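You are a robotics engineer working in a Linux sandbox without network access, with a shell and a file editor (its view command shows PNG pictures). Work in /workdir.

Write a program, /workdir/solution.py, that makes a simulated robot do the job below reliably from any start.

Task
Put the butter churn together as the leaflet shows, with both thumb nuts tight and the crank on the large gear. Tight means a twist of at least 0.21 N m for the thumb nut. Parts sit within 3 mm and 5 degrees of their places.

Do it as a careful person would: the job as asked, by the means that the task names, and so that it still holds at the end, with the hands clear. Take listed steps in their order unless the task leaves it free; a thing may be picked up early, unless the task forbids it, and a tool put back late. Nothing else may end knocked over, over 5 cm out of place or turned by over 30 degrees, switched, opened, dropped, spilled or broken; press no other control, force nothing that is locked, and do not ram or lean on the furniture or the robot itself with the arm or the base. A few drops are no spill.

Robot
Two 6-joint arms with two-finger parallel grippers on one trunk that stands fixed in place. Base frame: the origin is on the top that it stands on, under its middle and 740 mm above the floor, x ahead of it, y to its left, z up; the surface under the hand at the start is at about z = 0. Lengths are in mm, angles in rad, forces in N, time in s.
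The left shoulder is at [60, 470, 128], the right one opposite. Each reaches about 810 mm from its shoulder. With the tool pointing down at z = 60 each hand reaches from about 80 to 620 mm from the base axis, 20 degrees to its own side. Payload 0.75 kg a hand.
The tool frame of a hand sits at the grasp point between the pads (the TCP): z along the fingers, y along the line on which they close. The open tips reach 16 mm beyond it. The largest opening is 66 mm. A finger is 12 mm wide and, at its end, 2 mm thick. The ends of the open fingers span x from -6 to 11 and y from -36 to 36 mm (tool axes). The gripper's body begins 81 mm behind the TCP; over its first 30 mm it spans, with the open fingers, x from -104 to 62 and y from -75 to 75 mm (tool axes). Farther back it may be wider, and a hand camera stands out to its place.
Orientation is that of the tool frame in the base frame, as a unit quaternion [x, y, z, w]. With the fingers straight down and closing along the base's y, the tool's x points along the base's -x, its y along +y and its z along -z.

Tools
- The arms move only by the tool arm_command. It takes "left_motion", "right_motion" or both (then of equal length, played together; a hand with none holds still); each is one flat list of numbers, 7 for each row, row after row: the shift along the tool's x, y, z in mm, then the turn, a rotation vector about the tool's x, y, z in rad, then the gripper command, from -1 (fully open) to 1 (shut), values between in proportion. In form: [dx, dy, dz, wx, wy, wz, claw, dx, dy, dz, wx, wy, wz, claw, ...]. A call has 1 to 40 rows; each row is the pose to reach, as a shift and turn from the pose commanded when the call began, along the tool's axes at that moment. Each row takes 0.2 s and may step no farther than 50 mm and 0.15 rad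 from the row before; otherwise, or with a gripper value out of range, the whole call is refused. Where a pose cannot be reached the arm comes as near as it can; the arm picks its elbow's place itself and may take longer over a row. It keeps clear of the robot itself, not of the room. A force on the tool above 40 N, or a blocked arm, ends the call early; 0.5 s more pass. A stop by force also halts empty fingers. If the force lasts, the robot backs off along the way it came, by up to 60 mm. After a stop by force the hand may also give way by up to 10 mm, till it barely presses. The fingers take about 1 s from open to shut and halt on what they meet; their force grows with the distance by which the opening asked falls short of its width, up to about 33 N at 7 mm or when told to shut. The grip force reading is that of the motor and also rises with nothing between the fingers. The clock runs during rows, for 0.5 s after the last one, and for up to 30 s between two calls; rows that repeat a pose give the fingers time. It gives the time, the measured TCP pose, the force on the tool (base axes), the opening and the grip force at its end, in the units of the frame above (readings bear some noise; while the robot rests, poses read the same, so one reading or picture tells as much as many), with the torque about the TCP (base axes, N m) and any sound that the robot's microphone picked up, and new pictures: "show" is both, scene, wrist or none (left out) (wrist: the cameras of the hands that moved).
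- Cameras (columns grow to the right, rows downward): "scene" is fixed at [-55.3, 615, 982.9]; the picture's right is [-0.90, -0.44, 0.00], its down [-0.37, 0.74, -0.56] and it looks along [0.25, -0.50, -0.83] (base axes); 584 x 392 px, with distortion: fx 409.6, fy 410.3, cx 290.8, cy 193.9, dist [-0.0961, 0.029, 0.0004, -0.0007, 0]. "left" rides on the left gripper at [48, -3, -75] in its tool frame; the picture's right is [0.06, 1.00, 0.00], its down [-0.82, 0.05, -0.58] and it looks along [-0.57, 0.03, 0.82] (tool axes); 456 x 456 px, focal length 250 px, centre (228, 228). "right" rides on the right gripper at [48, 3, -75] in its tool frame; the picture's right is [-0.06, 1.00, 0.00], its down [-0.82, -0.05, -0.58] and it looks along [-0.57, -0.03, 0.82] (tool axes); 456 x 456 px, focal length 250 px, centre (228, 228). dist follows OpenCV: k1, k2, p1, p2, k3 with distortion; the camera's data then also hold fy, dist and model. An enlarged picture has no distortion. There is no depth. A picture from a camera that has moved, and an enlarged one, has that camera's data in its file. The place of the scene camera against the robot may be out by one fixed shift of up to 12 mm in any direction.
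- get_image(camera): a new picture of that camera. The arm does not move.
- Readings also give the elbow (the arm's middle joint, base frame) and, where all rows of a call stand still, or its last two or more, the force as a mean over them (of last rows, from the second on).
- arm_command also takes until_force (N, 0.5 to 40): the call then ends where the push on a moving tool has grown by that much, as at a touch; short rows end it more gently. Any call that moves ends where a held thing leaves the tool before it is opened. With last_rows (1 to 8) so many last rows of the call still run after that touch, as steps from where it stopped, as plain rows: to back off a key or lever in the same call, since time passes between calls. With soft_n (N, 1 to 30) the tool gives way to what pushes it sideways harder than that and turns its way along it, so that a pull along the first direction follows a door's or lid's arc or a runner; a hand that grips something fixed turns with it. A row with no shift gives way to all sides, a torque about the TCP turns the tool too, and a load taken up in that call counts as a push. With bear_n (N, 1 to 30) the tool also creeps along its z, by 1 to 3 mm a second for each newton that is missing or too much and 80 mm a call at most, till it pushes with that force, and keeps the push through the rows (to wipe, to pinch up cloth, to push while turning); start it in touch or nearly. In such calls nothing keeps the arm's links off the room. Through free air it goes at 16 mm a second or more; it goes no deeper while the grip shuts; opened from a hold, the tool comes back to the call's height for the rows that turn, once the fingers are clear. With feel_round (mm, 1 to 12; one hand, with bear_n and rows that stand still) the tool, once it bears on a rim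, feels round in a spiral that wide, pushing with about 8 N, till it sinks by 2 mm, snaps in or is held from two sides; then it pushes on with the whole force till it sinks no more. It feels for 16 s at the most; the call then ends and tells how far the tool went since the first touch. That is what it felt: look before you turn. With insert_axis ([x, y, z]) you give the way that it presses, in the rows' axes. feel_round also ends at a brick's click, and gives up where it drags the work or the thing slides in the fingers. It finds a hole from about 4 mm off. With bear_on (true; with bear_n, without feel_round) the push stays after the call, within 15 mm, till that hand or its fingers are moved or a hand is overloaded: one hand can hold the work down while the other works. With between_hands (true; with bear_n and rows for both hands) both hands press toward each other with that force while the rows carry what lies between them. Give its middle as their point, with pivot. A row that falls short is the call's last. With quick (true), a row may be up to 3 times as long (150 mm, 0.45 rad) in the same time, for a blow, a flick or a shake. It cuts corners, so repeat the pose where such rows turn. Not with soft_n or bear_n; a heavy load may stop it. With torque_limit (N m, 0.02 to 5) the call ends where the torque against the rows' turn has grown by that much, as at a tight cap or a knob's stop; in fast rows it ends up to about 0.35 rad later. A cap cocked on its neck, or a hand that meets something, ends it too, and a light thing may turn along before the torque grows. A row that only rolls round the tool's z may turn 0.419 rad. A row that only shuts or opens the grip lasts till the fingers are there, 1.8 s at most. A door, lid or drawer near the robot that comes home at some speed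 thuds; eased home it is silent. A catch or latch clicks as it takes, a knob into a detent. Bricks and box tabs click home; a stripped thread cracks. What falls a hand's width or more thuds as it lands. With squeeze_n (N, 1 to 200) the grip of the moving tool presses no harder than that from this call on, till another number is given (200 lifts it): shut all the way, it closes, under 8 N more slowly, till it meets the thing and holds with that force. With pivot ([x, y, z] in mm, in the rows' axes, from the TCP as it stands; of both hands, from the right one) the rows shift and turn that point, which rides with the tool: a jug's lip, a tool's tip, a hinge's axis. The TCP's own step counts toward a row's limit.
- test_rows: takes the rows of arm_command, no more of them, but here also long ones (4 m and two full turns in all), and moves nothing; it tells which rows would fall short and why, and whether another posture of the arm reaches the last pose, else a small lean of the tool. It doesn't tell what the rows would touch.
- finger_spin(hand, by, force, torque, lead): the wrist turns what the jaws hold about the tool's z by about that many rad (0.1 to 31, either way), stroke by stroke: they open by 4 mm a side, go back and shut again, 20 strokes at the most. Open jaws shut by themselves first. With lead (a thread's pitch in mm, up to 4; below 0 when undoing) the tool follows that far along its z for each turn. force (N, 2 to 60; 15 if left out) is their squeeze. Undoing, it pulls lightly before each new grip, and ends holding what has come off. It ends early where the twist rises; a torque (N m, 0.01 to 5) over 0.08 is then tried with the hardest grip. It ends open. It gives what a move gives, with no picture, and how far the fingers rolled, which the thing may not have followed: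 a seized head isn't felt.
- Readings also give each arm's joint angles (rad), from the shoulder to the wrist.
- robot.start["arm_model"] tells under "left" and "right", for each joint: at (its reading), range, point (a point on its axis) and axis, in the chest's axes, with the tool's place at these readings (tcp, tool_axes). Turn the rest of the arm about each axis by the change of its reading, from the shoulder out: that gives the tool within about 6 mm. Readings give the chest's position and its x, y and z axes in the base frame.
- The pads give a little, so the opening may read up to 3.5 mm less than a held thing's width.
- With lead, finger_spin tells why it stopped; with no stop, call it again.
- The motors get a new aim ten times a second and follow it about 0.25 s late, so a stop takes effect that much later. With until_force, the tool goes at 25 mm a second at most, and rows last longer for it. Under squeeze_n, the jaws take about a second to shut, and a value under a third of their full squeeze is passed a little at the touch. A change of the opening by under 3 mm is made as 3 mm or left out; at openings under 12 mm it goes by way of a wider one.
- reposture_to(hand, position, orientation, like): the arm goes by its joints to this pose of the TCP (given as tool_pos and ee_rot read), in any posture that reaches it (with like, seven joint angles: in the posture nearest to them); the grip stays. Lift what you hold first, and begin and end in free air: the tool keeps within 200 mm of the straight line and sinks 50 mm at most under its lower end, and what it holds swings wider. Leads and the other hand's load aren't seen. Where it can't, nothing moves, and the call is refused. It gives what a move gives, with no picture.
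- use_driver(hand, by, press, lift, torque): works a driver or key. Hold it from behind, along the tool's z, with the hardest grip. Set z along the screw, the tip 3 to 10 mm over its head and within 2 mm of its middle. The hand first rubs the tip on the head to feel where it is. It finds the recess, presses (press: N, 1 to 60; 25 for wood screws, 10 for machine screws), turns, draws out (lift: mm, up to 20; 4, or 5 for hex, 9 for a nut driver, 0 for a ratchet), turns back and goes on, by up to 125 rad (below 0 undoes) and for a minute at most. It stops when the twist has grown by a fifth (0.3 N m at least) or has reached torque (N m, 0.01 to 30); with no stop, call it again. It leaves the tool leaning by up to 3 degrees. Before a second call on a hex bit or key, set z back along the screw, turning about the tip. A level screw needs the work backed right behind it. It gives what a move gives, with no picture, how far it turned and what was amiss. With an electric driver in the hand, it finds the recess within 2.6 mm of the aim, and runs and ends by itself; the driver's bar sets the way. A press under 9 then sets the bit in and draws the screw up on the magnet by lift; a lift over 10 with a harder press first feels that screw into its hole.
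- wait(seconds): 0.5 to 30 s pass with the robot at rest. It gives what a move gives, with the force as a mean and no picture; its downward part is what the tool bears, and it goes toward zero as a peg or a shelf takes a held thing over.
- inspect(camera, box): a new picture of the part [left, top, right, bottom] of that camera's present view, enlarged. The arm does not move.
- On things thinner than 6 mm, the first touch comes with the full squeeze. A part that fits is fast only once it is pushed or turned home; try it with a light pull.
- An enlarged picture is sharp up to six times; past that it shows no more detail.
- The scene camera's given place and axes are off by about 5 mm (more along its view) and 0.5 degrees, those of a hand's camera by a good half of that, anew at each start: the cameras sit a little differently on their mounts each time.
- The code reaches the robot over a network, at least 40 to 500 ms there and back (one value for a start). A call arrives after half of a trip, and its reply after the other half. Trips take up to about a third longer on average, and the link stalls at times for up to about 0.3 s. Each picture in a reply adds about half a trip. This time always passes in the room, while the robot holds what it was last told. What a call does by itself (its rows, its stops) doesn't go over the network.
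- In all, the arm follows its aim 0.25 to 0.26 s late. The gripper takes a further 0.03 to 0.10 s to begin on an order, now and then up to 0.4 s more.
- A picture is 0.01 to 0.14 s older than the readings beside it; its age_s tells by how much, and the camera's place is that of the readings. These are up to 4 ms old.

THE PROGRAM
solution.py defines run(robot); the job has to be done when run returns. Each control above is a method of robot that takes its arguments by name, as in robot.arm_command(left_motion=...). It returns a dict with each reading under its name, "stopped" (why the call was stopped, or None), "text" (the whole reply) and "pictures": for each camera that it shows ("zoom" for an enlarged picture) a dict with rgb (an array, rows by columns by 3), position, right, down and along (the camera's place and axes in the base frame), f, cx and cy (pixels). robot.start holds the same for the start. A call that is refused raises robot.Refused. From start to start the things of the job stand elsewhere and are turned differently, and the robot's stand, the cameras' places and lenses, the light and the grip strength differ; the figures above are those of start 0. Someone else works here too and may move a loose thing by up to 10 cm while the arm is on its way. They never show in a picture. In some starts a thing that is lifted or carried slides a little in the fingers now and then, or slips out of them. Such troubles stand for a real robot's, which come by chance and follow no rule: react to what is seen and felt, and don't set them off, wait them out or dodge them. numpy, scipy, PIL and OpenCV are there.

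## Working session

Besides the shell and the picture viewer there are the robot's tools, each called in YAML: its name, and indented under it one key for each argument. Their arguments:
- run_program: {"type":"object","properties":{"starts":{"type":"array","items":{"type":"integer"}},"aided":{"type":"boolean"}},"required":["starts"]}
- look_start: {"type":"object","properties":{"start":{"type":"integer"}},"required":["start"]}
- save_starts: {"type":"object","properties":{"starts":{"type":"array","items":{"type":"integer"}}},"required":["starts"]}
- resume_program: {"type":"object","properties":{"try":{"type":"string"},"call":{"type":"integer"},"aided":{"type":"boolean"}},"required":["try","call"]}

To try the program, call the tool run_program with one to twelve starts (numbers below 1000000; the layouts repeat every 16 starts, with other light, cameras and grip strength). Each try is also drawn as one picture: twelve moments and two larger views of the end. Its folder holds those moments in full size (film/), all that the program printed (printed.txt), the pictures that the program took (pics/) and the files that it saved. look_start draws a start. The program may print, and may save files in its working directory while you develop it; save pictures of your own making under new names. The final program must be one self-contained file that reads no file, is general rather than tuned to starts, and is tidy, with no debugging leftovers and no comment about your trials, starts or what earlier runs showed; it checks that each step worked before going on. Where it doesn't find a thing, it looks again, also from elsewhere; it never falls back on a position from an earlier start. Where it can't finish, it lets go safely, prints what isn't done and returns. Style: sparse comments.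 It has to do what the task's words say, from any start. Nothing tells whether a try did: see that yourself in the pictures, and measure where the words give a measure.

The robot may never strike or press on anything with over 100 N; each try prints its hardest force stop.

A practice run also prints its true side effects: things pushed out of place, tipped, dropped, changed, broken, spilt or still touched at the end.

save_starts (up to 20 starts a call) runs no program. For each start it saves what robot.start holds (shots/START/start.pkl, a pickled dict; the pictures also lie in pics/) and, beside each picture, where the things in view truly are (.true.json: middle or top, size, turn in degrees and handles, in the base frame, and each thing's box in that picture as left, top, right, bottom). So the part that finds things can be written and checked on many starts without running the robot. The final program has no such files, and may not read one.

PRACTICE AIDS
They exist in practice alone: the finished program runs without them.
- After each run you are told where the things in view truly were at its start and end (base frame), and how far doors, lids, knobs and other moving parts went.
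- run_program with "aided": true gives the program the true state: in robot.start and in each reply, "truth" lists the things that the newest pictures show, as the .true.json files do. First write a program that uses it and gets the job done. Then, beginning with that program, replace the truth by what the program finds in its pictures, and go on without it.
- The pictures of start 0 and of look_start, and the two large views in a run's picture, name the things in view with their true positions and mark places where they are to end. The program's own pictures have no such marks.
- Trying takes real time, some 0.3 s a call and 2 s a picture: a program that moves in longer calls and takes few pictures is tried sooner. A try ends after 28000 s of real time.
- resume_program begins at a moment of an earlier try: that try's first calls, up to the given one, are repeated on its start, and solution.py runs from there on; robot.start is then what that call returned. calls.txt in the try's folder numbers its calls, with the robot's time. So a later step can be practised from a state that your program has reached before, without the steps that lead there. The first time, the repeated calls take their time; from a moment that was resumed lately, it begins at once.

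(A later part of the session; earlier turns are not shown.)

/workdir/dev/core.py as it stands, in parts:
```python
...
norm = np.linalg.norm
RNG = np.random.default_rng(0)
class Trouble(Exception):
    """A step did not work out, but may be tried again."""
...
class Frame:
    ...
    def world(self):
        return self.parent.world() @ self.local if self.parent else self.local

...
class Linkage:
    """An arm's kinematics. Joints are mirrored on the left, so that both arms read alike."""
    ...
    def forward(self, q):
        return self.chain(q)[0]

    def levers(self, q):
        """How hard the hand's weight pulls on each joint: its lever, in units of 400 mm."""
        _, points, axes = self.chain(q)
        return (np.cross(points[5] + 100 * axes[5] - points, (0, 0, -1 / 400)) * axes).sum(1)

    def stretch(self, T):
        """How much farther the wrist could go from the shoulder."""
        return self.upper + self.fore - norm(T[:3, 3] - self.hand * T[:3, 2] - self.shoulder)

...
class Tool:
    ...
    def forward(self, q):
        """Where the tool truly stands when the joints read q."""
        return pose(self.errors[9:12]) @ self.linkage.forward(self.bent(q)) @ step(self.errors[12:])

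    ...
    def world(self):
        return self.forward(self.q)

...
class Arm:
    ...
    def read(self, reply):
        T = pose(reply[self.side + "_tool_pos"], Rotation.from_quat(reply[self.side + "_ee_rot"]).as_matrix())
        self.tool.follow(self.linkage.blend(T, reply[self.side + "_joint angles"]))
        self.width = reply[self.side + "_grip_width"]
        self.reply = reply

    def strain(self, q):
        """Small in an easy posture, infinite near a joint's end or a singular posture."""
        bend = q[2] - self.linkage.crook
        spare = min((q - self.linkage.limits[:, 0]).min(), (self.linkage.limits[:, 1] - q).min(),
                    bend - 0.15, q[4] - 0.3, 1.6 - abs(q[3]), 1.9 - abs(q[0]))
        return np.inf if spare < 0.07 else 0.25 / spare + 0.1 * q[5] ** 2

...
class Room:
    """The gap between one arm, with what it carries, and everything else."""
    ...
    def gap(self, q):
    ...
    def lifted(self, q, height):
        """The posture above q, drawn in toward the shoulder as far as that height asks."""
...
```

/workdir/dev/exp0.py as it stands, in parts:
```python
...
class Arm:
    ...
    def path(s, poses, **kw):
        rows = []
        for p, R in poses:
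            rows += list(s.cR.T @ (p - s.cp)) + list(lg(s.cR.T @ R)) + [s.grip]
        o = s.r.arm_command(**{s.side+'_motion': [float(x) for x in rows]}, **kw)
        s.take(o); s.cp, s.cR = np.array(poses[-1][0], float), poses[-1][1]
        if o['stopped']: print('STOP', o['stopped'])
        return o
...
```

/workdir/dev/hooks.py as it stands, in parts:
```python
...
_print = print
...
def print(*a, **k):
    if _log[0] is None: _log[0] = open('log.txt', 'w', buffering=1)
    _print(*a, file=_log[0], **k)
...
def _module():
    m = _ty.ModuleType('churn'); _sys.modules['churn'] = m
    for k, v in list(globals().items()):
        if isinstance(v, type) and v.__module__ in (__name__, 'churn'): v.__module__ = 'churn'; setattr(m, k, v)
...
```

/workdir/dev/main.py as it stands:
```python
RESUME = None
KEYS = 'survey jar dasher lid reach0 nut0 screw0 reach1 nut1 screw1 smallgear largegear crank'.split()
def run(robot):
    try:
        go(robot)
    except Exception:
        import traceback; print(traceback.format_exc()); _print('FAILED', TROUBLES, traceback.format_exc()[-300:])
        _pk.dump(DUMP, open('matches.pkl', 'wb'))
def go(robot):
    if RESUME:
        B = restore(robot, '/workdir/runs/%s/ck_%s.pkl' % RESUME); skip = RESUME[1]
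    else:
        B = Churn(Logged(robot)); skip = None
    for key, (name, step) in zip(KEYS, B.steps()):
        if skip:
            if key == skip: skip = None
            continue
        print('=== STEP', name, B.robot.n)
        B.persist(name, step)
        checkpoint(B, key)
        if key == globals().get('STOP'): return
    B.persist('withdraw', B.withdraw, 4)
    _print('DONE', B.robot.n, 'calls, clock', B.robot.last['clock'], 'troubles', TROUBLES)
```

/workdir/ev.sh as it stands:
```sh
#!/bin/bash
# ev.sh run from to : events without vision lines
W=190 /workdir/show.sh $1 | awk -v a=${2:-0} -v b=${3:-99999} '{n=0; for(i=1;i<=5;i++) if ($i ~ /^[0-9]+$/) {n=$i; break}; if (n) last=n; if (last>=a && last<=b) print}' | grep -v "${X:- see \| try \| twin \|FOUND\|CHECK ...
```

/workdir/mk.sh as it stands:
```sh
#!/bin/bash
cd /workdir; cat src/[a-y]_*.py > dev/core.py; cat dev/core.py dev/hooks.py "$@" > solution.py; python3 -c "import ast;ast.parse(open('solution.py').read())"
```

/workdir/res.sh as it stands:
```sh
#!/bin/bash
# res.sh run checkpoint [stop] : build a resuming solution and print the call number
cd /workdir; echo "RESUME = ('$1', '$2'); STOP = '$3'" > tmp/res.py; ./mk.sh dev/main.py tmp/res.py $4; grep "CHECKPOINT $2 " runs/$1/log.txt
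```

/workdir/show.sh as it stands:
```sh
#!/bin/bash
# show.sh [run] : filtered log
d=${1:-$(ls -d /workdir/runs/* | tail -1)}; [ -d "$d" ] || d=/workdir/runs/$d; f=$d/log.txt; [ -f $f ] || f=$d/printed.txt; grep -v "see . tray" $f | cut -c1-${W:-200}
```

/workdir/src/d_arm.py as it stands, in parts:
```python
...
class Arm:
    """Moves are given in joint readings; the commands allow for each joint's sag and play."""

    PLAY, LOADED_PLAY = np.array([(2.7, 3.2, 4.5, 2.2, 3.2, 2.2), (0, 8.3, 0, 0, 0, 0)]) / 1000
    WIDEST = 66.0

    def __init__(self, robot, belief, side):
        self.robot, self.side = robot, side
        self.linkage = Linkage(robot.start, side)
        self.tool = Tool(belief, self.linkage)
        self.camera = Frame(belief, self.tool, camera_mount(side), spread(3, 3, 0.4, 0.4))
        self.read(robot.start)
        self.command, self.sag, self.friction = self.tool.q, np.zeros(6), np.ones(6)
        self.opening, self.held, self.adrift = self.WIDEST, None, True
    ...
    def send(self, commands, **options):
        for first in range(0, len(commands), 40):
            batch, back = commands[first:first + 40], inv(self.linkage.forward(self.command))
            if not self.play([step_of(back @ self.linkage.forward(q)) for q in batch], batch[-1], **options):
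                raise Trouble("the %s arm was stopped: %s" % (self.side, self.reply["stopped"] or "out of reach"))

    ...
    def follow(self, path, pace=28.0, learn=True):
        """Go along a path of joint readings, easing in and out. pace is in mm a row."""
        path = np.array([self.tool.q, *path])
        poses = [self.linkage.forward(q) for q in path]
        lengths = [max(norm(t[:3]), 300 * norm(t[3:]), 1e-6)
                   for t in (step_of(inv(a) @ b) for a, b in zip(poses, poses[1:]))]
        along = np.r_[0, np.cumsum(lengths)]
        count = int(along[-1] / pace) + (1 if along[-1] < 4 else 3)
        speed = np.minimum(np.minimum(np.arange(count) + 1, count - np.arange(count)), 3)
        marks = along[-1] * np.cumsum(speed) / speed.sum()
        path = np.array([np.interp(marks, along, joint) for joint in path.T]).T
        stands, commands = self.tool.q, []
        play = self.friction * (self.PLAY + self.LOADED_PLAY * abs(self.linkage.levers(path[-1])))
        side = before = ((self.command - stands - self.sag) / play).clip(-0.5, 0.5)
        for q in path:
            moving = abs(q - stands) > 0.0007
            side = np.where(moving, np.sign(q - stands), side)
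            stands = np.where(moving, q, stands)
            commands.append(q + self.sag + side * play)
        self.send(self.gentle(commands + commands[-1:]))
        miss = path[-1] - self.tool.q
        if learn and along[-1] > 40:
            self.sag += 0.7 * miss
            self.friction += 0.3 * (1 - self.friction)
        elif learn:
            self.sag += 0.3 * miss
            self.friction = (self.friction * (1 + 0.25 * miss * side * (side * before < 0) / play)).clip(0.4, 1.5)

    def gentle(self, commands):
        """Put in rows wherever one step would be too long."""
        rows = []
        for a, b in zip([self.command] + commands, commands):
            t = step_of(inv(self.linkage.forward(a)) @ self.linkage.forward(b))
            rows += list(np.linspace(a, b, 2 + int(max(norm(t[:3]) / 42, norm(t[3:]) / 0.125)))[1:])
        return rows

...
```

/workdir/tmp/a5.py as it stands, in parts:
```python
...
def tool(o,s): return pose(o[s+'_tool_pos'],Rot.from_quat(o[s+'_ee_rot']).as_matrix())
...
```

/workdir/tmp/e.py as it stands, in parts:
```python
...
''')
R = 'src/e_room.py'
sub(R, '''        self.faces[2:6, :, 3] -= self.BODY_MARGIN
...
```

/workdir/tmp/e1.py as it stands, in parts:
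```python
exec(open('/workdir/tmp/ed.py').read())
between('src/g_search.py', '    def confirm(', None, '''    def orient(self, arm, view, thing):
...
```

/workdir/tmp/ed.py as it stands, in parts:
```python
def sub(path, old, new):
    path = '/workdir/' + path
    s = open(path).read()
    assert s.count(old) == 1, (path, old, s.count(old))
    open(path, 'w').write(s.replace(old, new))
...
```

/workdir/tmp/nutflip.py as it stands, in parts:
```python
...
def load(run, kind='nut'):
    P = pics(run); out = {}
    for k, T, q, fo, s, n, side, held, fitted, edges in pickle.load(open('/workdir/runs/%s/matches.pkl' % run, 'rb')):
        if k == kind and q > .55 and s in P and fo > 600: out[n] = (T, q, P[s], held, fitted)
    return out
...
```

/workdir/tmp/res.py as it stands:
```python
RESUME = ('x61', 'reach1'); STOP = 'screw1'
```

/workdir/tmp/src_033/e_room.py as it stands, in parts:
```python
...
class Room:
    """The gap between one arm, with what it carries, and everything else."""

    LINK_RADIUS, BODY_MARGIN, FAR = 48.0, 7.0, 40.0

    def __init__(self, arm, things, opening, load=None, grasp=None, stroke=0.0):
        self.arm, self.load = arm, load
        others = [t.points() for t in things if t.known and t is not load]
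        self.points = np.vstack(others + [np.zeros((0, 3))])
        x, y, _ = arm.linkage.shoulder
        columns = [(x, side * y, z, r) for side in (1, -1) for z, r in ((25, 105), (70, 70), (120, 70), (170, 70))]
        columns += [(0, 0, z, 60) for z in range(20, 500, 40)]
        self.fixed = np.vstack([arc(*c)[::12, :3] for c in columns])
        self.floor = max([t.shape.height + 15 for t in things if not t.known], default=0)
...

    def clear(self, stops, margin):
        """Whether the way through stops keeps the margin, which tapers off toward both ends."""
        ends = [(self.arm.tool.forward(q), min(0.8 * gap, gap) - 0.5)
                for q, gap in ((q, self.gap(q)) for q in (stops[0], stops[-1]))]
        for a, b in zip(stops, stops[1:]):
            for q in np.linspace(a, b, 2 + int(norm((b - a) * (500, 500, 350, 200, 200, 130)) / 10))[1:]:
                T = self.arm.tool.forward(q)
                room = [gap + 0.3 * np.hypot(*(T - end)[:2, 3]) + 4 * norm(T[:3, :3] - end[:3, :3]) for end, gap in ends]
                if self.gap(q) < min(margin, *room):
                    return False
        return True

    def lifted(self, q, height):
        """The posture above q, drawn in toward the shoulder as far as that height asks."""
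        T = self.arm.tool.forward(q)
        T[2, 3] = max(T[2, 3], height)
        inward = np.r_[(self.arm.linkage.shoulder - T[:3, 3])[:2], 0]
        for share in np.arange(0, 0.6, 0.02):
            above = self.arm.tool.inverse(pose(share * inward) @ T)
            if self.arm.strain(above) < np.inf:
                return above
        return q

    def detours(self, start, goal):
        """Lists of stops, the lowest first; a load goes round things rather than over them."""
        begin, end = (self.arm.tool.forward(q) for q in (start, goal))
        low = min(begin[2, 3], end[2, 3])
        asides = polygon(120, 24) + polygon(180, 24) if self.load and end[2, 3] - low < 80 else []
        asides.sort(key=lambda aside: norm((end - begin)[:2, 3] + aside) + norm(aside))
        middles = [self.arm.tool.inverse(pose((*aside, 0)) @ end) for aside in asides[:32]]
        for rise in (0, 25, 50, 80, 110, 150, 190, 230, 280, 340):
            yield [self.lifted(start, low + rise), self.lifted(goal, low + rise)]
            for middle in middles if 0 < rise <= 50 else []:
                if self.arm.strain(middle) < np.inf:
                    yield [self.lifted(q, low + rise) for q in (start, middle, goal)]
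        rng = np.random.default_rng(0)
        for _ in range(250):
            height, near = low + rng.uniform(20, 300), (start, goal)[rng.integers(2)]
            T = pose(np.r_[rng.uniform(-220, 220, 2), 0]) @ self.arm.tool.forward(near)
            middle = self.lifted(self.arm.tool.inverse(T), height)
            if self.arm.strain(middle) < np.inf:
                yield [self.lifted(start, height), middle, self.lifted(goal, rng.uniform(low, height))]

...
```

```bash
cd /workdir && X=" see . [sl]\| try \| twin \|CHECKP\|>> " ./ev.sh 041_start61 0 9999 | head -70
```

```text
=== STEP put on the second thumb nut 402
    405 examine nut f1499 n213 q0.89 (399.4 247.6 20.1 | TILT 180 toward 18)
  405 FOUND nut (399.4 247.6 20.1 | TILT 180 toward 18)
    408 see l dasher f250 n46 q0.72 m0.47 [ 0.1  -0.08 -0.23] [-0.03  0.01  0.05]
  [plan] 409 left nut cost 17.9 lean 142 yaw 47
  [plan] 409 right nut cost inf
    413 see l nut f250 n183 q0.91 m0.76 [0.53 0.85 0.85] [0.05 0.08 0.14]
    414 see l nut f1128 n220 q0.87 m0.73 [ 0.05  0.12 -0.09] [-0.01 -0.1  -0.06]
    416 see l nut f1151 n206 q0.94 m0.79 [0.29 0.01 0.19] [-0.03 -0.04  0.03]
  [seize] 424 w 26.1 gf 22.9 off [-1.04 -0.23 -1.5   0.04 -0.3   0.16]
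    426 see l nut f982 n160 q1.00 m0.78 [0.72 0.19 0.26] [ 0.31 -0.2   6.25]
  [gauge] 426 True w 25.1 in hand (-6.1 -1.2 -3.5 | TILT 141 toward -168)
    430 see l nut f991 n159 q1.00 m0.73 [0.13 0.03 0.04] [0.02 0.04 2.47]
  [gauge] 430 True w 25.1 in hand (-6.3 -1.1 -3.5 | TILT 141 toward -170)
    431 see l nut f250 n130 q0.98 m0.62 [0.5  0.1  0.22] [ 0.13 -0.15  0.73]
    433 see l nut f370 n148 q1.00 m0.65 [0.11 0.02 0.04] [-0.04  0.03  1.08]
  [approach] 433 (-0.4 0.4 15.5 | -0.3 0.1 yaw -149.9) want yaw 210
    435 see l nut f333 n142 q0.99 m0.65 [0.05 0.   0.04] [ 0.05 -0.09  0.71]
    437 see l nut f308 n137 q0.99 m0.67 [0.03 0.03 0.01] [ 0.04 -0.03  0.51]
  [lower] 437 (-0.8 -0.5 -0.8 | -0.1 0.1 yaw -150.0)
    444 see l dasher f250 n37 q0.57 m0.00 [-0.04 -0.01 -0.04] [0.   0.01 0.06]
    445 examine nut f1499 n184 q0.92 (176.6 126.6 12.7 | TILT 90 toward -138)
  445 FOUND nut (176.6 126.6 12.7 | TILT 90 toward -138)
  [plan] 445 left nut cost 11.0 lean 78 yaw 42
  [plan] 445 right nut cost 10.7 lean 78 yaw 42
    452 see r nut f250 n109 q0.92 m0.51 [-0.87  0.36 -0.61] [-0.09  0.23  1.46]
    453 see r nut f1390 n177 q0.97 m0.56 [-0.86  0.11  0.28] [-0.08  0.16 12.63]
    456 see r nut f1225 n167 q0.98 m0.57 [ 0.18  0.06 -0.37] [-0.02  0.04  3.81]
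  [seize] 462 w 26.7 gf 22.5 off [ 0.25 -0.14  0.99  0.02 -0.08 -0.06]
    463 see r nut f942 n137 q0.96 m0.59 [ 0.04 -0.01 -0.33] [0.08 0.14 2.38]
  [gauge] 463 True w 26.7 in hand (-11.1 1.8 9.9 | TILT 78 toward 171)
  ## TROUBLE the right arm has no clear way
Could not yet put on the second thumb nut: the right arm has no clear way
  ## TROUBLE the right arm has no clear way
Could not yet put on the second thumb nut: the right arm has no clear way
  ## TROUBLE the right arm has no clear way
Could not yet put on the second thumb nut: the right arm has no clear way
  ## TROUBLE the right arm has no clear way
Could not yet put on the second thumb nut: the right arm has no clear way
  ## TROUBLE the right arm has no clear way
Could not yet put on the second thumb nut: the right arm has no clear way
  ## TROUBLE the right arm has no clear way
Could not yet put on the second thumb nut: the right arm has no clear way
  ## TROUBLE the right arm has no clear way
Could not yet put on the second thumb nut: the right arm has no clear way
  ## TROUBLE the right arm has no clear way
Could not yet put on the second thumb nut: the right arm has no clear way
Traceback (most recent call last):
  File "solution.py", line 2135, in run
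    go(robot)
    ~~^^^^^^^
  File "solution.py", line 2149, in go
    B.persist(name, step)
    ~~~~~~~~~^^^^^^^^^^^^
  File "solution.py", line 1978, in persist
```

View /workdir/runs/041_start61/film.png

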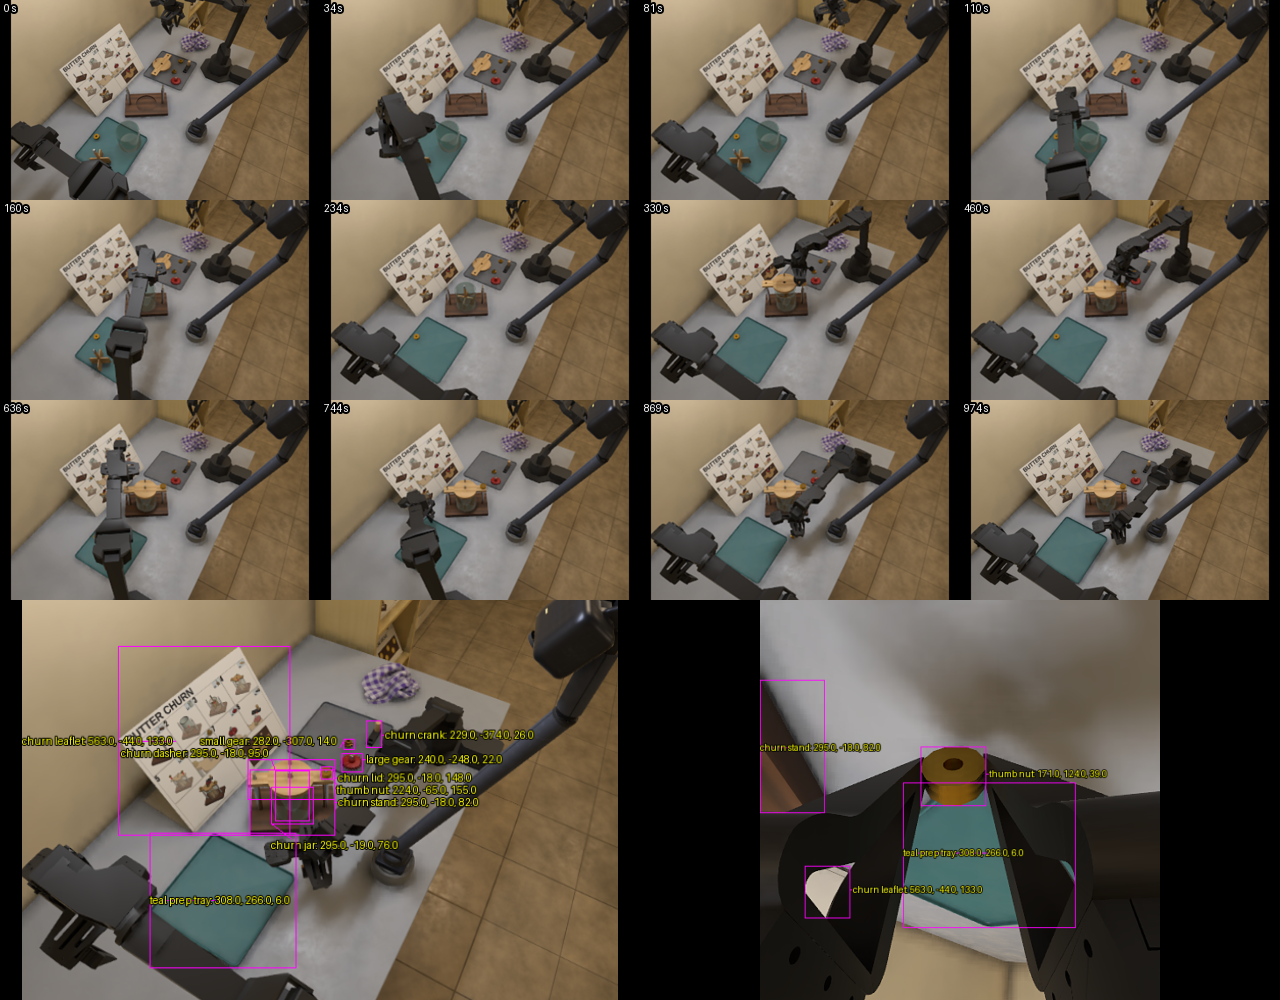

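```bash
cd /workdir && cat >> dev/hooks.py <<'EOF'
_route0 = Room.route
def _route(self, goal):
    t0 = _tm.process_time()
    try:
        r = _route0(self, goal)
    except Trouble:
        _module(); _pk.dump((self, goal), open('route%04d.pkl' % self.arm.robot.n, 'wb')); raise
    if _tm.process_time() - t0 > 3: print('  slow route %.1f s' % (_tm.process_time() - t0), len(r)); _module(); _pk.dump((self, goal), open('slow%04d.pkl' % self.arm.robot.n, 'wb'))
    return r
Room.route = _route
EOF
./res.sh x61 reach1 screw1; X=" see \| try \| twin \|CHECKP\|>> " ./ev.sh 040_start65 0 9999 | grep -B14 -A12 "no clear" | cut -c1-130 | head -70
```

```text
  [plan] 679 left crank cost 9.6 lean 12 yaw 165
  [plan] 679 right crank cost inf
  [plan] 679 left crank cost 2.0 lean 0 yaw -45
  [plan] 679 right crank cost 3.1 lean 12 yaw 120
  [plan] 679 left crank cost 4.3 lean 0 yaw 135
  [plan] 679 left crank cost inf
  [plan] 679 left crank cost 3.4 lean 0 yaw -45
  [plan] 679 left crank cost 7.9 lean 12 yaw 150
  [plan] 679 left crank cost 3.5 lean 0 yaw -30
  [plan] 679 left crank cost 6.8 lean 0 yaw 135
  [plan] 679 left crank cost 3.5 lean 0 yaw -60
  [plan] 679 left crank cost 8.4 lean 12 yaw 165
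  [seize] 696 w 20.8 gf 32.4 off [ 0.7   0.45 -0.44 -0.01  0.01 -0.06]
  [gauge] 698 True w 20.8 in hand (-7.0 0.0 18.8 | 11.4 -0.1 yaw 0.6)
  ## TROUBLE the left arm has no clear way
Could not yet put on the crank: the left arm has no clear way
  ## TROUBLE the left arm has no clear way
Could not yet put on the crank: the left arm has no clear way
  [gauge] 707 True w 20.8 in hand (-7.4 -0.0 18.9 | 10.9 -0.2 yaw 0.5)
  [approach] 711 (0.2 -0.1 16.3 | 0.1 -0.0 yaw -89.8) want yaw 270
  [lower] 717 (0.0 -0.3 -0.2 | 0.1 -0.0 yaw -89.9)
    725 examine crank f844 n282 q0.87 (170.0 118.7 0.4 | -0.1 1.9 yaw -89.9)
  725 FOUND crank (170.0 118.7 0.5 | -0.1 2.0 yaw -89.9)
  [plan] 729 left crank cost 6.1 lean 12 yaw -90
  [plan] 729 right crank cost inf
  [seize] 741 w 20.8 gf 33.4 off [ 0.58 -0.14  0.53 -0.13  0.25 -0.  ]
  [gauge] 743 True w 20.8 in hand (-7.4 -0.0 17.9 | 10.9 -0.2 yaw -0.2)
  [gauge] 747 True w 20.8 in hand (-7.4 -0.1 18.1 | 11.0 -0.1 yaw -0.2)
  [approach] 752 (-0.3 -0.1 17.6 | -0.2 -0.0 yaw 179.8) want yaw 180
    758 dip to 8.0 from [ 1.13  0.14 17.83  0.15] got [-0.23 -0.41  9.59  0.13]
```

resume_program:
  try: "040_start61"
  call: 402

```text
start 61: the program ran to its end; ended at 962 s after 68 calls; force stops 0; side effects: churn nut1 is still touched; picture: runs/042_start61/film.png
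truly, at the start (base frame, mm): churn stand middle [296.0, -18.0, 82.0], turned -146.0 degrees; churn jar middle [247.0, 202.0, 64.0], turned 77.0 degrees; churn dasher middle [302.0, 349.0, 77.0], turned -57.0 degrees; churn lid middle [374.0, -319.0, 22.0], turned -88.0 degrees; small gear middle [282.0, -307.0, 14.0], turned -88.0 degrees; large gear middle [240.0, -248.0, 22.0], turned -88.0 degrees; churn crank middle [229.0, -374.0, 26.0], turned -88.0 degrees; thumb nut middle [400.0, 263.0, 12.0], turned 70.0 degrees; thumb nut middle [287.0, -406.0, 12.0], turned -143.0 degrees; teal prep tray middle [307.0, 266.0, 6.0], turned -89.0 degrees; grey prep tray middle [312.0, -321.0, 6.0], turned -88.0 degrees; churn leaflet middle [563.0, -44.0, 133.0], turned -93.0 degrees
truly, at the end (base frame, mm): churn stand middle [295.0, -18.0, 82.0], turned -146.0 degrees; churn jar middle [295.0, -19.0, 76.0], turned 105.0 degrees; churn dasher middle [295.0, -18.0, 95.0], turned -72.0 degrees; churn lid middle [295.0, -18.0, 148.0], turned -147.0 degrees; small gear middle [282.0, -307.0, 14.0], turned -88.0 degrees; large gear middle [240.0, -248.0, 22.0], turned -88.0 degrees; churn crank middle [229.0, -374.0, 26.0], turned -88.0 degrees; thumb nut middle [171.0, 119.0, 28.0], turned 132.0 degrees; thumb nut middle [224.0, -65.0, 155.0], turned -105.0 degrees; teal prep tray middle [308.0, 266.0, 6.0], turned -89.0 degrees; churn leaflet middle [563.0, -44.0, 133.0], turned -93.0 degrees
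FAILED ['the right arm has no clear way', 'the right arm has no clear way', 'the right arm has no clear way', 'the right arm has no clear way', 'the right arm has no clear way', 'the right arm has no clear way', 'the right arm has no clear way', 'the right arm has no clear way'] Traceback (most recent call last):
  File "solution.py", line 2145, in run
    go(robot)
    ~~^^^^^^^
  File "solution.py", line 2159, in go
    B.persist(name, step)
    ~~~~~~~~~^^^^^^^^^^^^
  File "solution.py", line 1978, in persist
    raise Halt("no try worked")
churn.Halt: no try worked
```

```bash
cd /workdir && ls runs/042_start61/route*; cat > tmp/rt.py <<'EOF'
exec(open('/workdir/dev/offl.py').read())
_module()
import time
for f in sys.argv[1:]:
    room, goal = pickle.load(open(f, 'rb')); arm = room.arm
    _print(f, 'start', arm.tool.q, arm.tool.world()[:3, 3], 'gap %.1f strain %.1f' % (room.gap(arm.tool.q), arm.strain(arm.tool.q)), 'stretch %.0f' % arm.linkage.stretch(arm.linkage.forward(arm.tool.q)), 'floor', room.floor)
    _print('   goal', goal, arm.tool.forward(goal)[:3, 3], 'gap %.1f strain %.1f' % (room.gap(goal), arm.strain(goal)))
    _print('   up', [(round(room.gap(room.lifted(arm.tool.q, h))), arm.tool.forward(room.lifted(arm.tool.q, h))[:3, 3].round()) for h in (50, 100, 150, 200, 300)])
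    t = time.time(); [room.gap(goal) for _ in range(200)]; _print('   gap ms', (time.time() - t) * 5)
_print(arm.linkage.limits)
EOF
python3 tmp/rt.py runs/042_start61/route*.pkl | head -20
```

```text
runs/042_start61/route0463.pkl
runs/042_start61/route0464.pkl
runs/042_start61/route0465.pkl
runs/042_start61/route0466.pkl
runs/042_start61/route0467.pkl
runs/042_start61/route0468.pkl
runs/042_start61/route0469.pkl
runs/042_start61/route0470.pkl
runs/042_start61/route0463.pkl start [ 1.48  1.08  0.44 -0.25  1.56  0.65] [168.94 120.02  39.01] gap 10.4 strain 2.6 stretch 5 floor 0
   goal [ 1.56  0.06  2.36 -1.03  0.77 -1.09] [ 189.6  -153.01   48.46] gap 18.1 strain 0.9
   up [(21, array([167., 108.,  50.])), (19, array([165.,  96., 100.])), (11, array([162.,  85., 150.])), (-7, array([158.,  61., 200.])), (-41, array([147.,   2., 300.]))]
   gap ms 0.6388640403747559
runs/042_start61/route0464.pkl start [ 1.48  1.08  0.42 -0.26  1.58  0.65] [168.69 121.    46.74] gap 18.0 strain 3.4 stretch 4 floor 0
   goal [ 1.56  0.06  2.36 -1.03  0.77 -1.09] [ 189.6  -153.01   48.46] gap 18.1 strain 0.9
   up [(21, array([167., 109.,  50.])), (18, array([164.,  97., 100.])), (11, array([162.,  86., 150.])), (-7, array([158.,  62., 200.])), (-41, array([147.,   3., 300.]))]
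   gap ms 0.6448507308959961
runs/042_start61/route0465.pkl start [ 1.48  1.09  0.41 -0.25  1.59  0.65] [168.18 120.72  45.03] gap 16.4 strain inf stretch 4 floor 0
   goal [ 1.56  0.06  2.36 -1.03  0.77 -1.09] [ 189.6  -153.01   48.46] gap 18.1 strain 0.9
   up [(21, array([166., 109.,  50.])), (19, array([164.,  97., 100.])), (11, array([162.,  85., 150.])), (-7, array([157.,  62., 200.])), (-41, array([147.,   3., 300.]))]
   gap ms 0.6006002426147461
runs/042_start61/route0466.pkl start [ 1.48  1.09  0.43 -0.25  1.58  0.65] [168.41 119.69  40.27] gap 11.6 strain 3.1 stretch 4 floor 0
   goal [ 1.56  0.06  2.36 -1.03  0.77 -1.09] [ 189.6  -153.01   48.46] gap 18.1 strain 0.9
   up [(21, array([166., 108.,  50.])), (19, array([164.,  96., 100.])), (11, array([162.,  84., 150.])), (-6, array([158.,  61., 200.])), (-41, array([147.,   2., 300.]))]
   gap ms 0.6687486171722412
runs/042_start61/route0467.pkl start [ 1.48  1.08  0.42 -0.25  1.58  0.65] [167.8  120.16  46.19] gap 17.5 strain 3.3 stretch 4 floor 0
   goal [ 1.56  0.06  2.36 -1.03  0.77 -1.09] [ 189.6  -153.01   48.46] gap 18.1 strain 0.9
   up [(21, array([166., 108.,  50.])), (18, array([163.,  97., 100.])), (11, array([161.,  85., 150.])), (-7, array([157.,  61., 200.])), (-41, array([146.,   2., 300.]))]
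   gap ms 0.6683087348937988
```

```bash
cd /workdir && cat > tmp/lash2.py <<'EOF'
import pickle, glob, numpy as np, sys
exec(open('/workdir/dev/core.py').read())
start = pickle.load(open('/workdir/shots/0/start.pkl','rb'))
L = {s: Linkage(start, s) for s in ('left','right')}
np.set_printoptions(precision=2, suppress=True, linewidth=170)
for run in sys.argv[1:]:
    rows = []; small = []
    for f in sorted(glob.glob('/workdir/runs/%s*/moves.pkl' % run)):
        for side,n,q0,c0,s0,want,c,q,learn,held,lash,F,Tq in pickle.load(open(f,'rb')):
            if not learn: continue
            d = norm(L[side].forward(want)[:3,3] - L[side].forward(q0)[:3,3])
            err = norm(L[side].forward(want)[:3,3] - L[side].forward(q)[:3,3])
            if d > 60: rows.append((L[side].levers(want) - L[side].levers(q0), (q - want) * 1000, err, want - q0))
            elif d < 8: small.append(err)
    G = np.array([r[0] for r in rows]); M = np.array([r[1] for r in rows]); D = np.array([r[3] for r in rows])
    print(run, 'long', len(rows), 'err pct', np.percentile([r[2] for r in rows], [50, 90, 99]), 'small', len(small), np.percentile(small, [50, 90, 99]))
    for j in range(6):
        A = np.c_[G[:, j], np.sign(D[:, j]), np.ones(len(G))]; x = np.linalg.lstsq(A, M[:, j], rcond=None)[0]
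        print('  ', j, x, 'std %.1f -> %.1f' % (M[:, j].std(), (A @ x - M[:, j]).std()))
EOF
python3 tmp/lash2.py 039 040
```

```text
039 long 334 err pct [ 4.05  7.77 11.43] small 1194 [1.34 3.31 5.54]
   0 [ 0.    1.02 -0.07] std 6.2 -> 6.1
   1 [19.89  2.04 -1.56] std 12.0 -> 6.3
   2 [ 2.4  -2.09  0.02] std 9.0 -> 8.7
   3 [34.28  0.1   0.05] std 4.5 -> 4.2
   4 [22.52  0.04  0.39] std 5.8 -> 5.6
   5 [-0.  -0.2  0.8] std 7.1 -> 7.1
040 long 515 err pct [ 3.33  7.78 11.58] small 1581 [1.11 2.46 4.22]
   0 [ 0.    1.1  -0.01] std 5.4 -> 5.3
   1 [14.04  2.95  0.56] std 10.0 -> 5.5
   2 [10.7  -2.14 -0.1 ] std 9.3 -> 8.9
   3 [39.17  0.38 -0.  ] std 4.3 -> 3.9
   4 [14.44 -0.39  0.39] std 5.3 -> 5.2
   5 [0.   0.26 0.73] std 6.3 -> 6.3
```

```bash
cd /workdir && python3 - <<'EOF'
exec(open('tmp/ed.py').read())
sub('src/d_arm.py', "    WIDEST = 66.0\n", "    DROOP = np.array([0, 18, 8, 35, 18, 0]) / 1000\n    WIDEST = 66.0\n")
between('src/d_arm.py', "        stands, commands = self.tool.q, []\n", "        self.send(self.gentle(commands + commands[-1:]))", '''        stands, levers, commands = self.tool.q, self.linkage.levers(self.tool.q), []
        play = self.friction * (self.PLAY + self.LOADED_PLAY * abs(self.linkage.levers(path[-1])))
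        side = before = ((self.command - stands - self.sag) / play).clip(-0.5, 0.5)
        for q in path:
            moving = abs(q - stands) > 0.0007
            side = np.where(moving, np.sign(q - stands), side)
            stands = np.where(moving, q, stands)
            sag = self.sag - self.DROOP * (self.linkage.levers(q) - levers)
            commands.append(q + sag + side * play)
''')
sub('src/d_arm.py', "        miss = path[-1] - self.tool.q\n", "        self.sag, miss = sag, path[-1] - self.tool.q\n")
between('src/e_room.py', "    def clear(self, stops, margin):", "    def lifted(", '''    def passable(self, start, goal, margin):
        """A test for the postures on a way: they are to keep the margin, which tapers off toward both ends."""
        ends = [(self.arm.tool.forward(q), min(0.8 * self.gap(q), self.gap(q)) - 0.5) for q in (start, goal)]

        def test(q):
            T = self.arm.tool.forward(q)
            room = [gap + 0.3 * np.hypot(*(T - end)[:2, 3]) + 4 * norm(T[:3, :3] - end[:3, :3]) for end, gap in ends]
            return self.gap(q) >= min(margin, *room)
        return test

    def between(self, *stops):
        """Postures about 10 mm apart along a way."""
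        for a, b in zip(stops, stops[1:]):
            yield from np.linspace(a, b, 2 + int(norm((b - a) * self.SPANS) / 10))[1:]

''')
sub('src/e_room.py', "    LINK_RADIUS, BODY_MARGIN, FAR = 48.0, 7.0, 40.0\n", "    LINK_RADIUS, BODY_MARGIN, FAR = 48.0, 7.0, 40.0\n    SPANS = np.array([500, 500, 350, 200, 200, 130])\n")
between('src/e_room.py', "        rng = np.random.default_rng(0)\n", None, '''
    def explore(self, start, goal, passable):
        """Stops found by growing two trees of random steps till they meet, or None."""
        def free(q):
            easy = self.arm.strain(q) < np.inf or abs(q - start).max() < 0.15
            return easy and self.arm.linkage.forward(q)[2, 2] < -0.4 and passable(q)
        trees = [[[start]], [[goal]]]
        for k in range(2500):
            aim, ways = start + RNG.uniform(-0.1, 1.1, 6) * (goal - start) + RNG.normal(0, 0.4, 6), {}
            for side, length in ((k % 2, 10), (1 - k % 2, None)):
                tips = np.array([way[-1] for way in trees[side]])
                ways[side] = trees[side][norm((tips - aim) * self.SPANS, axis=1).argmin()]
                steps = list(takewhile(free, islice(self.between(ways[side][-1], aim), length)))
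                if not steps:
                    break
                aim, ways[side] = steps[-1], ways[side] + steps[-1:]
                trees[side].append(ways[side])
            if len(ways) == 2 and np.allclose(ways[0][-1], ways[1][-1]):
                return self.shorten(ways[0] + ways[1][-2::-1], free)
        return None

    def shorten(self, stops, free):
        """The stops after the first, without those that can be passed by."""
        for k in range(len(stops) - 1, 0, -1):
            if k == 1 or all(map(free, self.between(stops[0], stops[k]))):
                return [stops[k]] + self.shorten(stops[k:], free)
        return []

    def route(self, goal):
        start = self.arm.tool.q
        tests = [self.passable(start, goal, margin) for margin in (22, 14, 8)]
        for test, stops in product(tests[:2], self.detours(start, goal)):
            if all(map(test, self.between(start, *stops, goal))):
                return [*stops, goal]
        for test in tests:
            stops = self.explore(start, goal, test)
            if stops:
                return stops
        raise Trouble("the %s arm has no clear way" % self.arm.side)
''')
EOF
./mk.sh dev/main.py; cat > tmp/rt.py <<'EOF'
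exec(open('/workdir/dev/offl.py').read())
_module()
import time
for f in sys.argv[1:]:
    room, goal = pickle.load(open(f, 'rb')); arm = room.arm
    for m in (22, 14, 8):
        t = time.time(); r = room.explore(arm.tool.q, goal, room.passable(arm.tool.q, goal, m))
        _print(f, m, '%.1f s' % (time.time() - t), r and [tuple(arm.tool.forward(q)[:3, 3].round().astype(int).tolist()) for q in r])
EOF
python3 tmp/rt.py runs/042_start61/route046[3-6].pkl; cat tmp/routes.py
```

```text
runs/042_start61/route0463.pkl 22 2.9 s None
runs/042_start61/route0463.pkl 14 1.1 s [(331, 12, 285), (255, -88, 185), (228, -208, 185), (190, -153, 48)]
runs/042_start61/route0463.pkl 8 0.8 s [(288, 130, 217), (285, -201, 253), (255, -187, 163), (190, -153, 48)]
runs/042_start61/route0464.pkl 22 2.3 s [(332, 110, 289), (169, -203, 234), (213, -281, 164), (190, -153, 48)]
runs/042_start61/route0464.pkl 14 1.4 s [(239, 71, 138), (260, 73, 129), (268, 8, 311), (344, -93, 258), (209, -212, 144), (236, -221, 74), (205, -147, 106), (190, -153, 48)]
runs/042_start61/route0464.pkl 8 0.9 s [(247, 153, 67), (283, -108, 381), (243, -263, 106), (190, -153, 48)]
runs/042_start61/route0465.pkl 22 1.4 s [(273, 159, 211), (346, -173, 216), (271, -158, 209), (236, -169, 129), (192, -177, 98), (190, -153, 48)]
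runs/042_start61/route0465.pkl 14 1.1 s [(345, 0, 313), (211, -176, 580), (172, -189, 273), (219, -193, 101), (190, -153, 48)]
runs/042_start61/route0465.pkl 8 1.5 s [(313, 30, 285), (312, -119, 375), (201, -159, 259), (156, -209, 84), (190, -153, 48)]
runs/042_start61/route0466.pkl 22 2.0 s [(288, 147, 188), (338, -230, 269), (210, -213, 124), (190, -153, 48)]
runs/042_start61/route0466.pkl 14 1.2 s [(223, 97, 119), (282, 74, 143), (234, 66, 152), (239, -23, 264), (294, -47, 206), (259, -222, 190), (190, -153, 48)]
runs/042_start61/route0466.pkl 8 0.7 s [(267, -160, 305), (248, -184, 175), (192, -120, 96), (190, -153, 48)]
exec(open('/workdir/dev/offl.py').read())
import os, time; os.chdir('/workdir/tmp')
class R: n = 0
for run in sys.argv[1:]:
    for key, name, seatf in (('survey', 'jar', 'jar_seat'), ('jar', 'dasher', 'dasher_seat'), ('smallgear', 'large', 'large_seat')):
        if not os.path.exists('/workdir/runs/%s/ck_%s.pkl' % (run, key)): continue
        B = ck(run, key); B.robot = R()
        for t in B.things: t.__dict__.setdefault('strayed', False)
        part, seat = getattr(B, name), getattr(B, seatf)()
        print = lambda *a, **k: None
        cost, hold, grasp, arm = min((B.plan(a, part, seat) for a in B.arms), key=lambda p: p[0])
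        if cost == np.inf: continue
        arm.tool.q = arm.tool.inverse(raised(part.world() @ grasp, 30)); arm.width = hold.width
        part.put(arm.tool, inv(grasp), np.zeros(6)); arm.held = part
        room = B.room(arm); yaw = B.placing(room, grasp, seat)[1]
        over = lambda l: seat.world(yaw, seat.entry + l) @ grasp
        off = pose(over(0)[:3, 0] * (-35, -35, 0)) @ over(18) if part.shape.radius < 50 else over(55)
        t = time.time(); stops = room.route(arm.tool.inverse(off if room.cost(off, 6) < np.inf else over(15)))
        _print(run, name, arm.side[0], '%.1fs' % (time.time() - t), ' '.join('(%.0f %.0f %.0f)' % tuple((arm.tool.forward(q) @ part.local)[:3, 3]) for q in [arm.tool.q] + stops))
```

```bash
cd /workdir && python3 - <<'EOF'
exec(open('tmp/ed.py').read())
sub('src/e_room.py', "(22, 14, 8)", "(22, 12, 8)")
sub('src/e_room.py', '''        def free(q):
            easy = self.arm.strain(q) < np.inf or abs(q - start).max() < 0.15
            return easy and self.arm.linkage.forward(q)[2, 2] < -0.4 and passable(q)
        trees = [[[start]], [[goal]]]
''', '''        trees, ceiling = [[[start]], [[goal]]], 60 + max(280, *(self.arm.linkage.forward(q)[2, 3] for q in (start, goal)))

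        def free(q):
            T, easy = self.arm.linkage.forward(q), self.arm.strain(q) < np.inf or abs(q - start).max() < 0.15
            return easy and T[2, 2] < -0.4 and T[2, 3] < ceiling and passable(q)
''')
EOF
./mk.sh dev/main.py; python3 tmp/rt.py runs/042_start61/route046[35].pkl; python3 tmp/routes.py 040_start6{1,2,3,4,5,6,7,8,9} 2>&1 | cut -c1-200; ./res.sh x61 reach1 screw1
```

```text
runs/042_start61/route0463.pkl 22 2.6 s None
runs/042_start61/route0463.pkl 14 0.9 s [(332, -118, 345), (228, -208, 185), (190, -153, 48)]
runs/042_start61/route0463.pkl 8 0.7 s [(304, 144, 210), (318, -140, 218), (239, -187, 155), (190, -153, 48)]
runs/042_start61/route0465.pkl 22 2.3 s [(333, 16, 317), (239, -279, 196), (182, -174, 51), (190, -153, 48)]
runs/042_start61/route0465.pkl 14 0.9 s [(340, -26, 271), (223, -178, 166), (180, -237, 146), (180, -271, 79), (190, -153, 48)]
runs/042_start61/route0465.pkl 8 1.1 s [(342, -60, 264), (184, -241, 109), (190, -153, 48)]
040_start61 jar l 0.2s (248 201 33) (248 201 58) (236 83 78) (296 -21 78) (296 -21 78)
040_start61 dasher l 0.2s (304 347 33) (304 347 183) (301 -40 183) (306 -50 154)
040_start62 jar l 0.3s (390 327 34) (390 327 59) (284 169 78) (344 65 78) (344 65 78)
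040_start62 dasher l 0.2s (398 454 33) (398 454 183) (358 49 183) (364 41 154)
040_start62 large r 0.2s (301 -168 34) (301 -168 224) (365 42 224) (365 42 180)
040_start63 jar l 0.2s (406 280 33) (406 280 58) (339 77 78) (339 -43 78) (339 -43 78)
040_start63 dasher l 0.1s (299 365 33) (299 365 58) (340 -44 151) (340 -44 151)
040_start63 large r 0.1s (301 -269 33) (301 -269 183) (346 -72 183) (346 -72 183)
040_start64 jar l 0.4s (453 382 34) (453 382 59) (282 146 78) (313 30 78) (313 30 78)
040_start64 dasher l 0.3s (320 464 33) (320 464 183) (313 30 183) (313 30 151)
040_start64 large r 0.2s (308 -163 33) (308 -163 223) (303 75 223) (308 86 180)
040_start65 jar l 0.4s (352 543 33) (352 543 58) (370 308 78) (266 248 78) (266 248 78)
040_start65 dasher l 0.3s (228 635 34) (228 635 184) (292 222 184) (292 222 154)
040_start65 large l 0.2s (278 -30 33) (278 -30 143) (326 236 183) (326 236 183)
040_start66 jar l 0.3s (387 264 33) (387 264 58) (264 105 78) (324 1 78) (324 1 78)
040_start66 dasher l 0.3s (302 414 32) (302 414 182) (313 19 182) (324 1 151)
040_start66 large r 0.2s (287 -203 33) (287 -203 183) (368 6 183) (368 6 182)
040_start67 jar l 1.2s (300 276 34) (300 276 59) (396 113 78) (292 53 78) (292 53 78)
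040_start67 dasher l 0.3s (234 402 33) (234 402 183) (289 62 183) (294 54 151)
040_start67 large r 0.2s (242 -218 33) (242 -218 223) (332 60 223) (332 60 180)
040_start68 jar l 0.2s (386 271 33) (386 271 58) (346 66 78) (346 -54 78) (346 -54 78)
040_start68 dasher l 0.2s (299 403 33) (299 403 83) (349 -81 154) (349 -81 154)
040_start68 large r 0.2s (297 -253 33) (297 -253 183) (358 -87 183) (358 -87 183)
040_start69 jar l 0.2s (444 230 33) (444 230 58) (363 -31 58) (303 -135 58) (303 -135 38)
040_start69 large r 0.2s (300 -307 34) (300 -307 224) (305 -144 224) (305 -144 183)
```

resume_program:
  try: "040_start61"
  call: 402

```text
start 61: the program ran to its end; ended at 1241 s after 226 calls; force stops 0; side effects: none; picture: runs/043_start61/film.png
truly, at the start (base frame, mm): churn stand middle [296.0, -18.0, 82.0], turned -146.0 degrees; churn jar middle [247.0, 202.0, 64.0], turned 77.0 degrees; churn dasher middle [302.0, 349.0, 77.0], turned -57.0 degrees; churn lid middle [374.0, -319.0, 22.0], turned -88.0 degrees; small gear middle [282.0, -307.0, 14.0], turned -88.0 degrees; large gear middle [240.0, -248.0, 22.0], turned -88.0 degrees; churn crank middle [229.0, -374.0, 26.0], turned -88.0 degrees; thumb nut middle [400.0, 263.0, 12.0], turned 70.0 degrees; thumb nut middle [287.0, -406.0, 12.0], turned -143.0 degrees; teal prep tray middle [307.0, 266.0, 6.0], turned -89.0 degrees; grey prep tray middle [312.0, -321.0, 6.0], turned -88.0 degrees; churn leaflet middle [563.0, -44.0, 133.0], turned -93.0 degrees
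truly, at the end (base frame, mm): churn stand middle [295.0, -13.0, 82.0], turned -144.0 degrees; churn jar middle [295.0, -14.0, 76.0], turned 107.0 degrees; churn dasher middle [296.0, -13.0, 95.0], turned -70.0 degrees; churn lid middle [295.0, -13.0, 148.0], turned -145.0 degrees; small gear middle [282.0, -307.0, 14.0], turned -88.0 degrees; large gear middle [240.0, -248.0, 22.0], turned -88.0 degrees; churn crank middle [229.0, -374.0, 26.0], turned -88.0 degrees; thumb nut middle [364.0, 36.0, 155.0], turned -114.0 degrees; thumb nut middle [226.0, -63.0, 155.0], turned -103.0 degrees; churn leaflet middle [563.0, -44.0, 133.0], turned -93.0 degrees; teal prep tray middle [308.0, 265.0, 6.0], turned -89.0 degrees; napkin middle [276.0, -634.0, 18.0], its own corners [[254.0, -635.0, 1.0], [209.0, -707.0, 1.0], [303.0, -636.0, 1.0], [311.0, -510.0, 3.0]], 23% lying open; grey prep tray middle [312.0, -321.0, 6.0], turned -88.0 degrees
```

```bash
cd /workdir && ls && wc -l src/*.py && cat mk.sh res.sh ev.sh && ls runs | tail -8
```

```text
dev
ev.sh
mk.sh
pics
res.sh
runs
shots
show.sh
solution.py
src
start0
tmp
  343 src/a_geometry.py
  206 src/b_belief.py
  201 src/c_vision.py
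  144 src/d_arm.py
  135 src/e_room.py
  105 src/f_bench.py
  238 src/g_search.py
  369 src/h_handling.py
  279 src/i_churn.py
   17 src/z_run.py
 2037 total
#!/bin/bash
cd /workdir; cat src/[a-y]_*.py > dev/core.py; cat dev/core.py dev/hooks.py "$@" > solution.py; python3 -c "import ast;ast.parse(open('solution.py').read())"
#!/bin/bash
# res.sh run checkpoint [stop] : build a resuming solution and print the call number
cd /workdir; echo "RESUME = ('$1', '$2'); STOP = '$3'" > tmp/res.py; ./mk.sh dev/main.py tmp/res.py $4; grep "CHECKPOINT $2 " runs/$1/log.txt
#!/bin/bash
# ev.sh run from to : events without vision lines
W=190 /workdir/show.sh $1 | awk -v a=${2:-0} -v b=${3:-99999} '{n=0; for(i=1;i<=5;i++) if ($i ~ /^[0-9]+$/) {n=$i; break}; if (n) last=n; if (last>=a && last<=b) print}' | grep -v "${X:- see \| try \| twin \|FOUND\|CHECKP\|>> \|^   nut \|^   twist}" | cut -c1-${C:-140}
040_start67
040_start68
040_start69
040_start70
041_start61
042_start61
043_start61
x61
```

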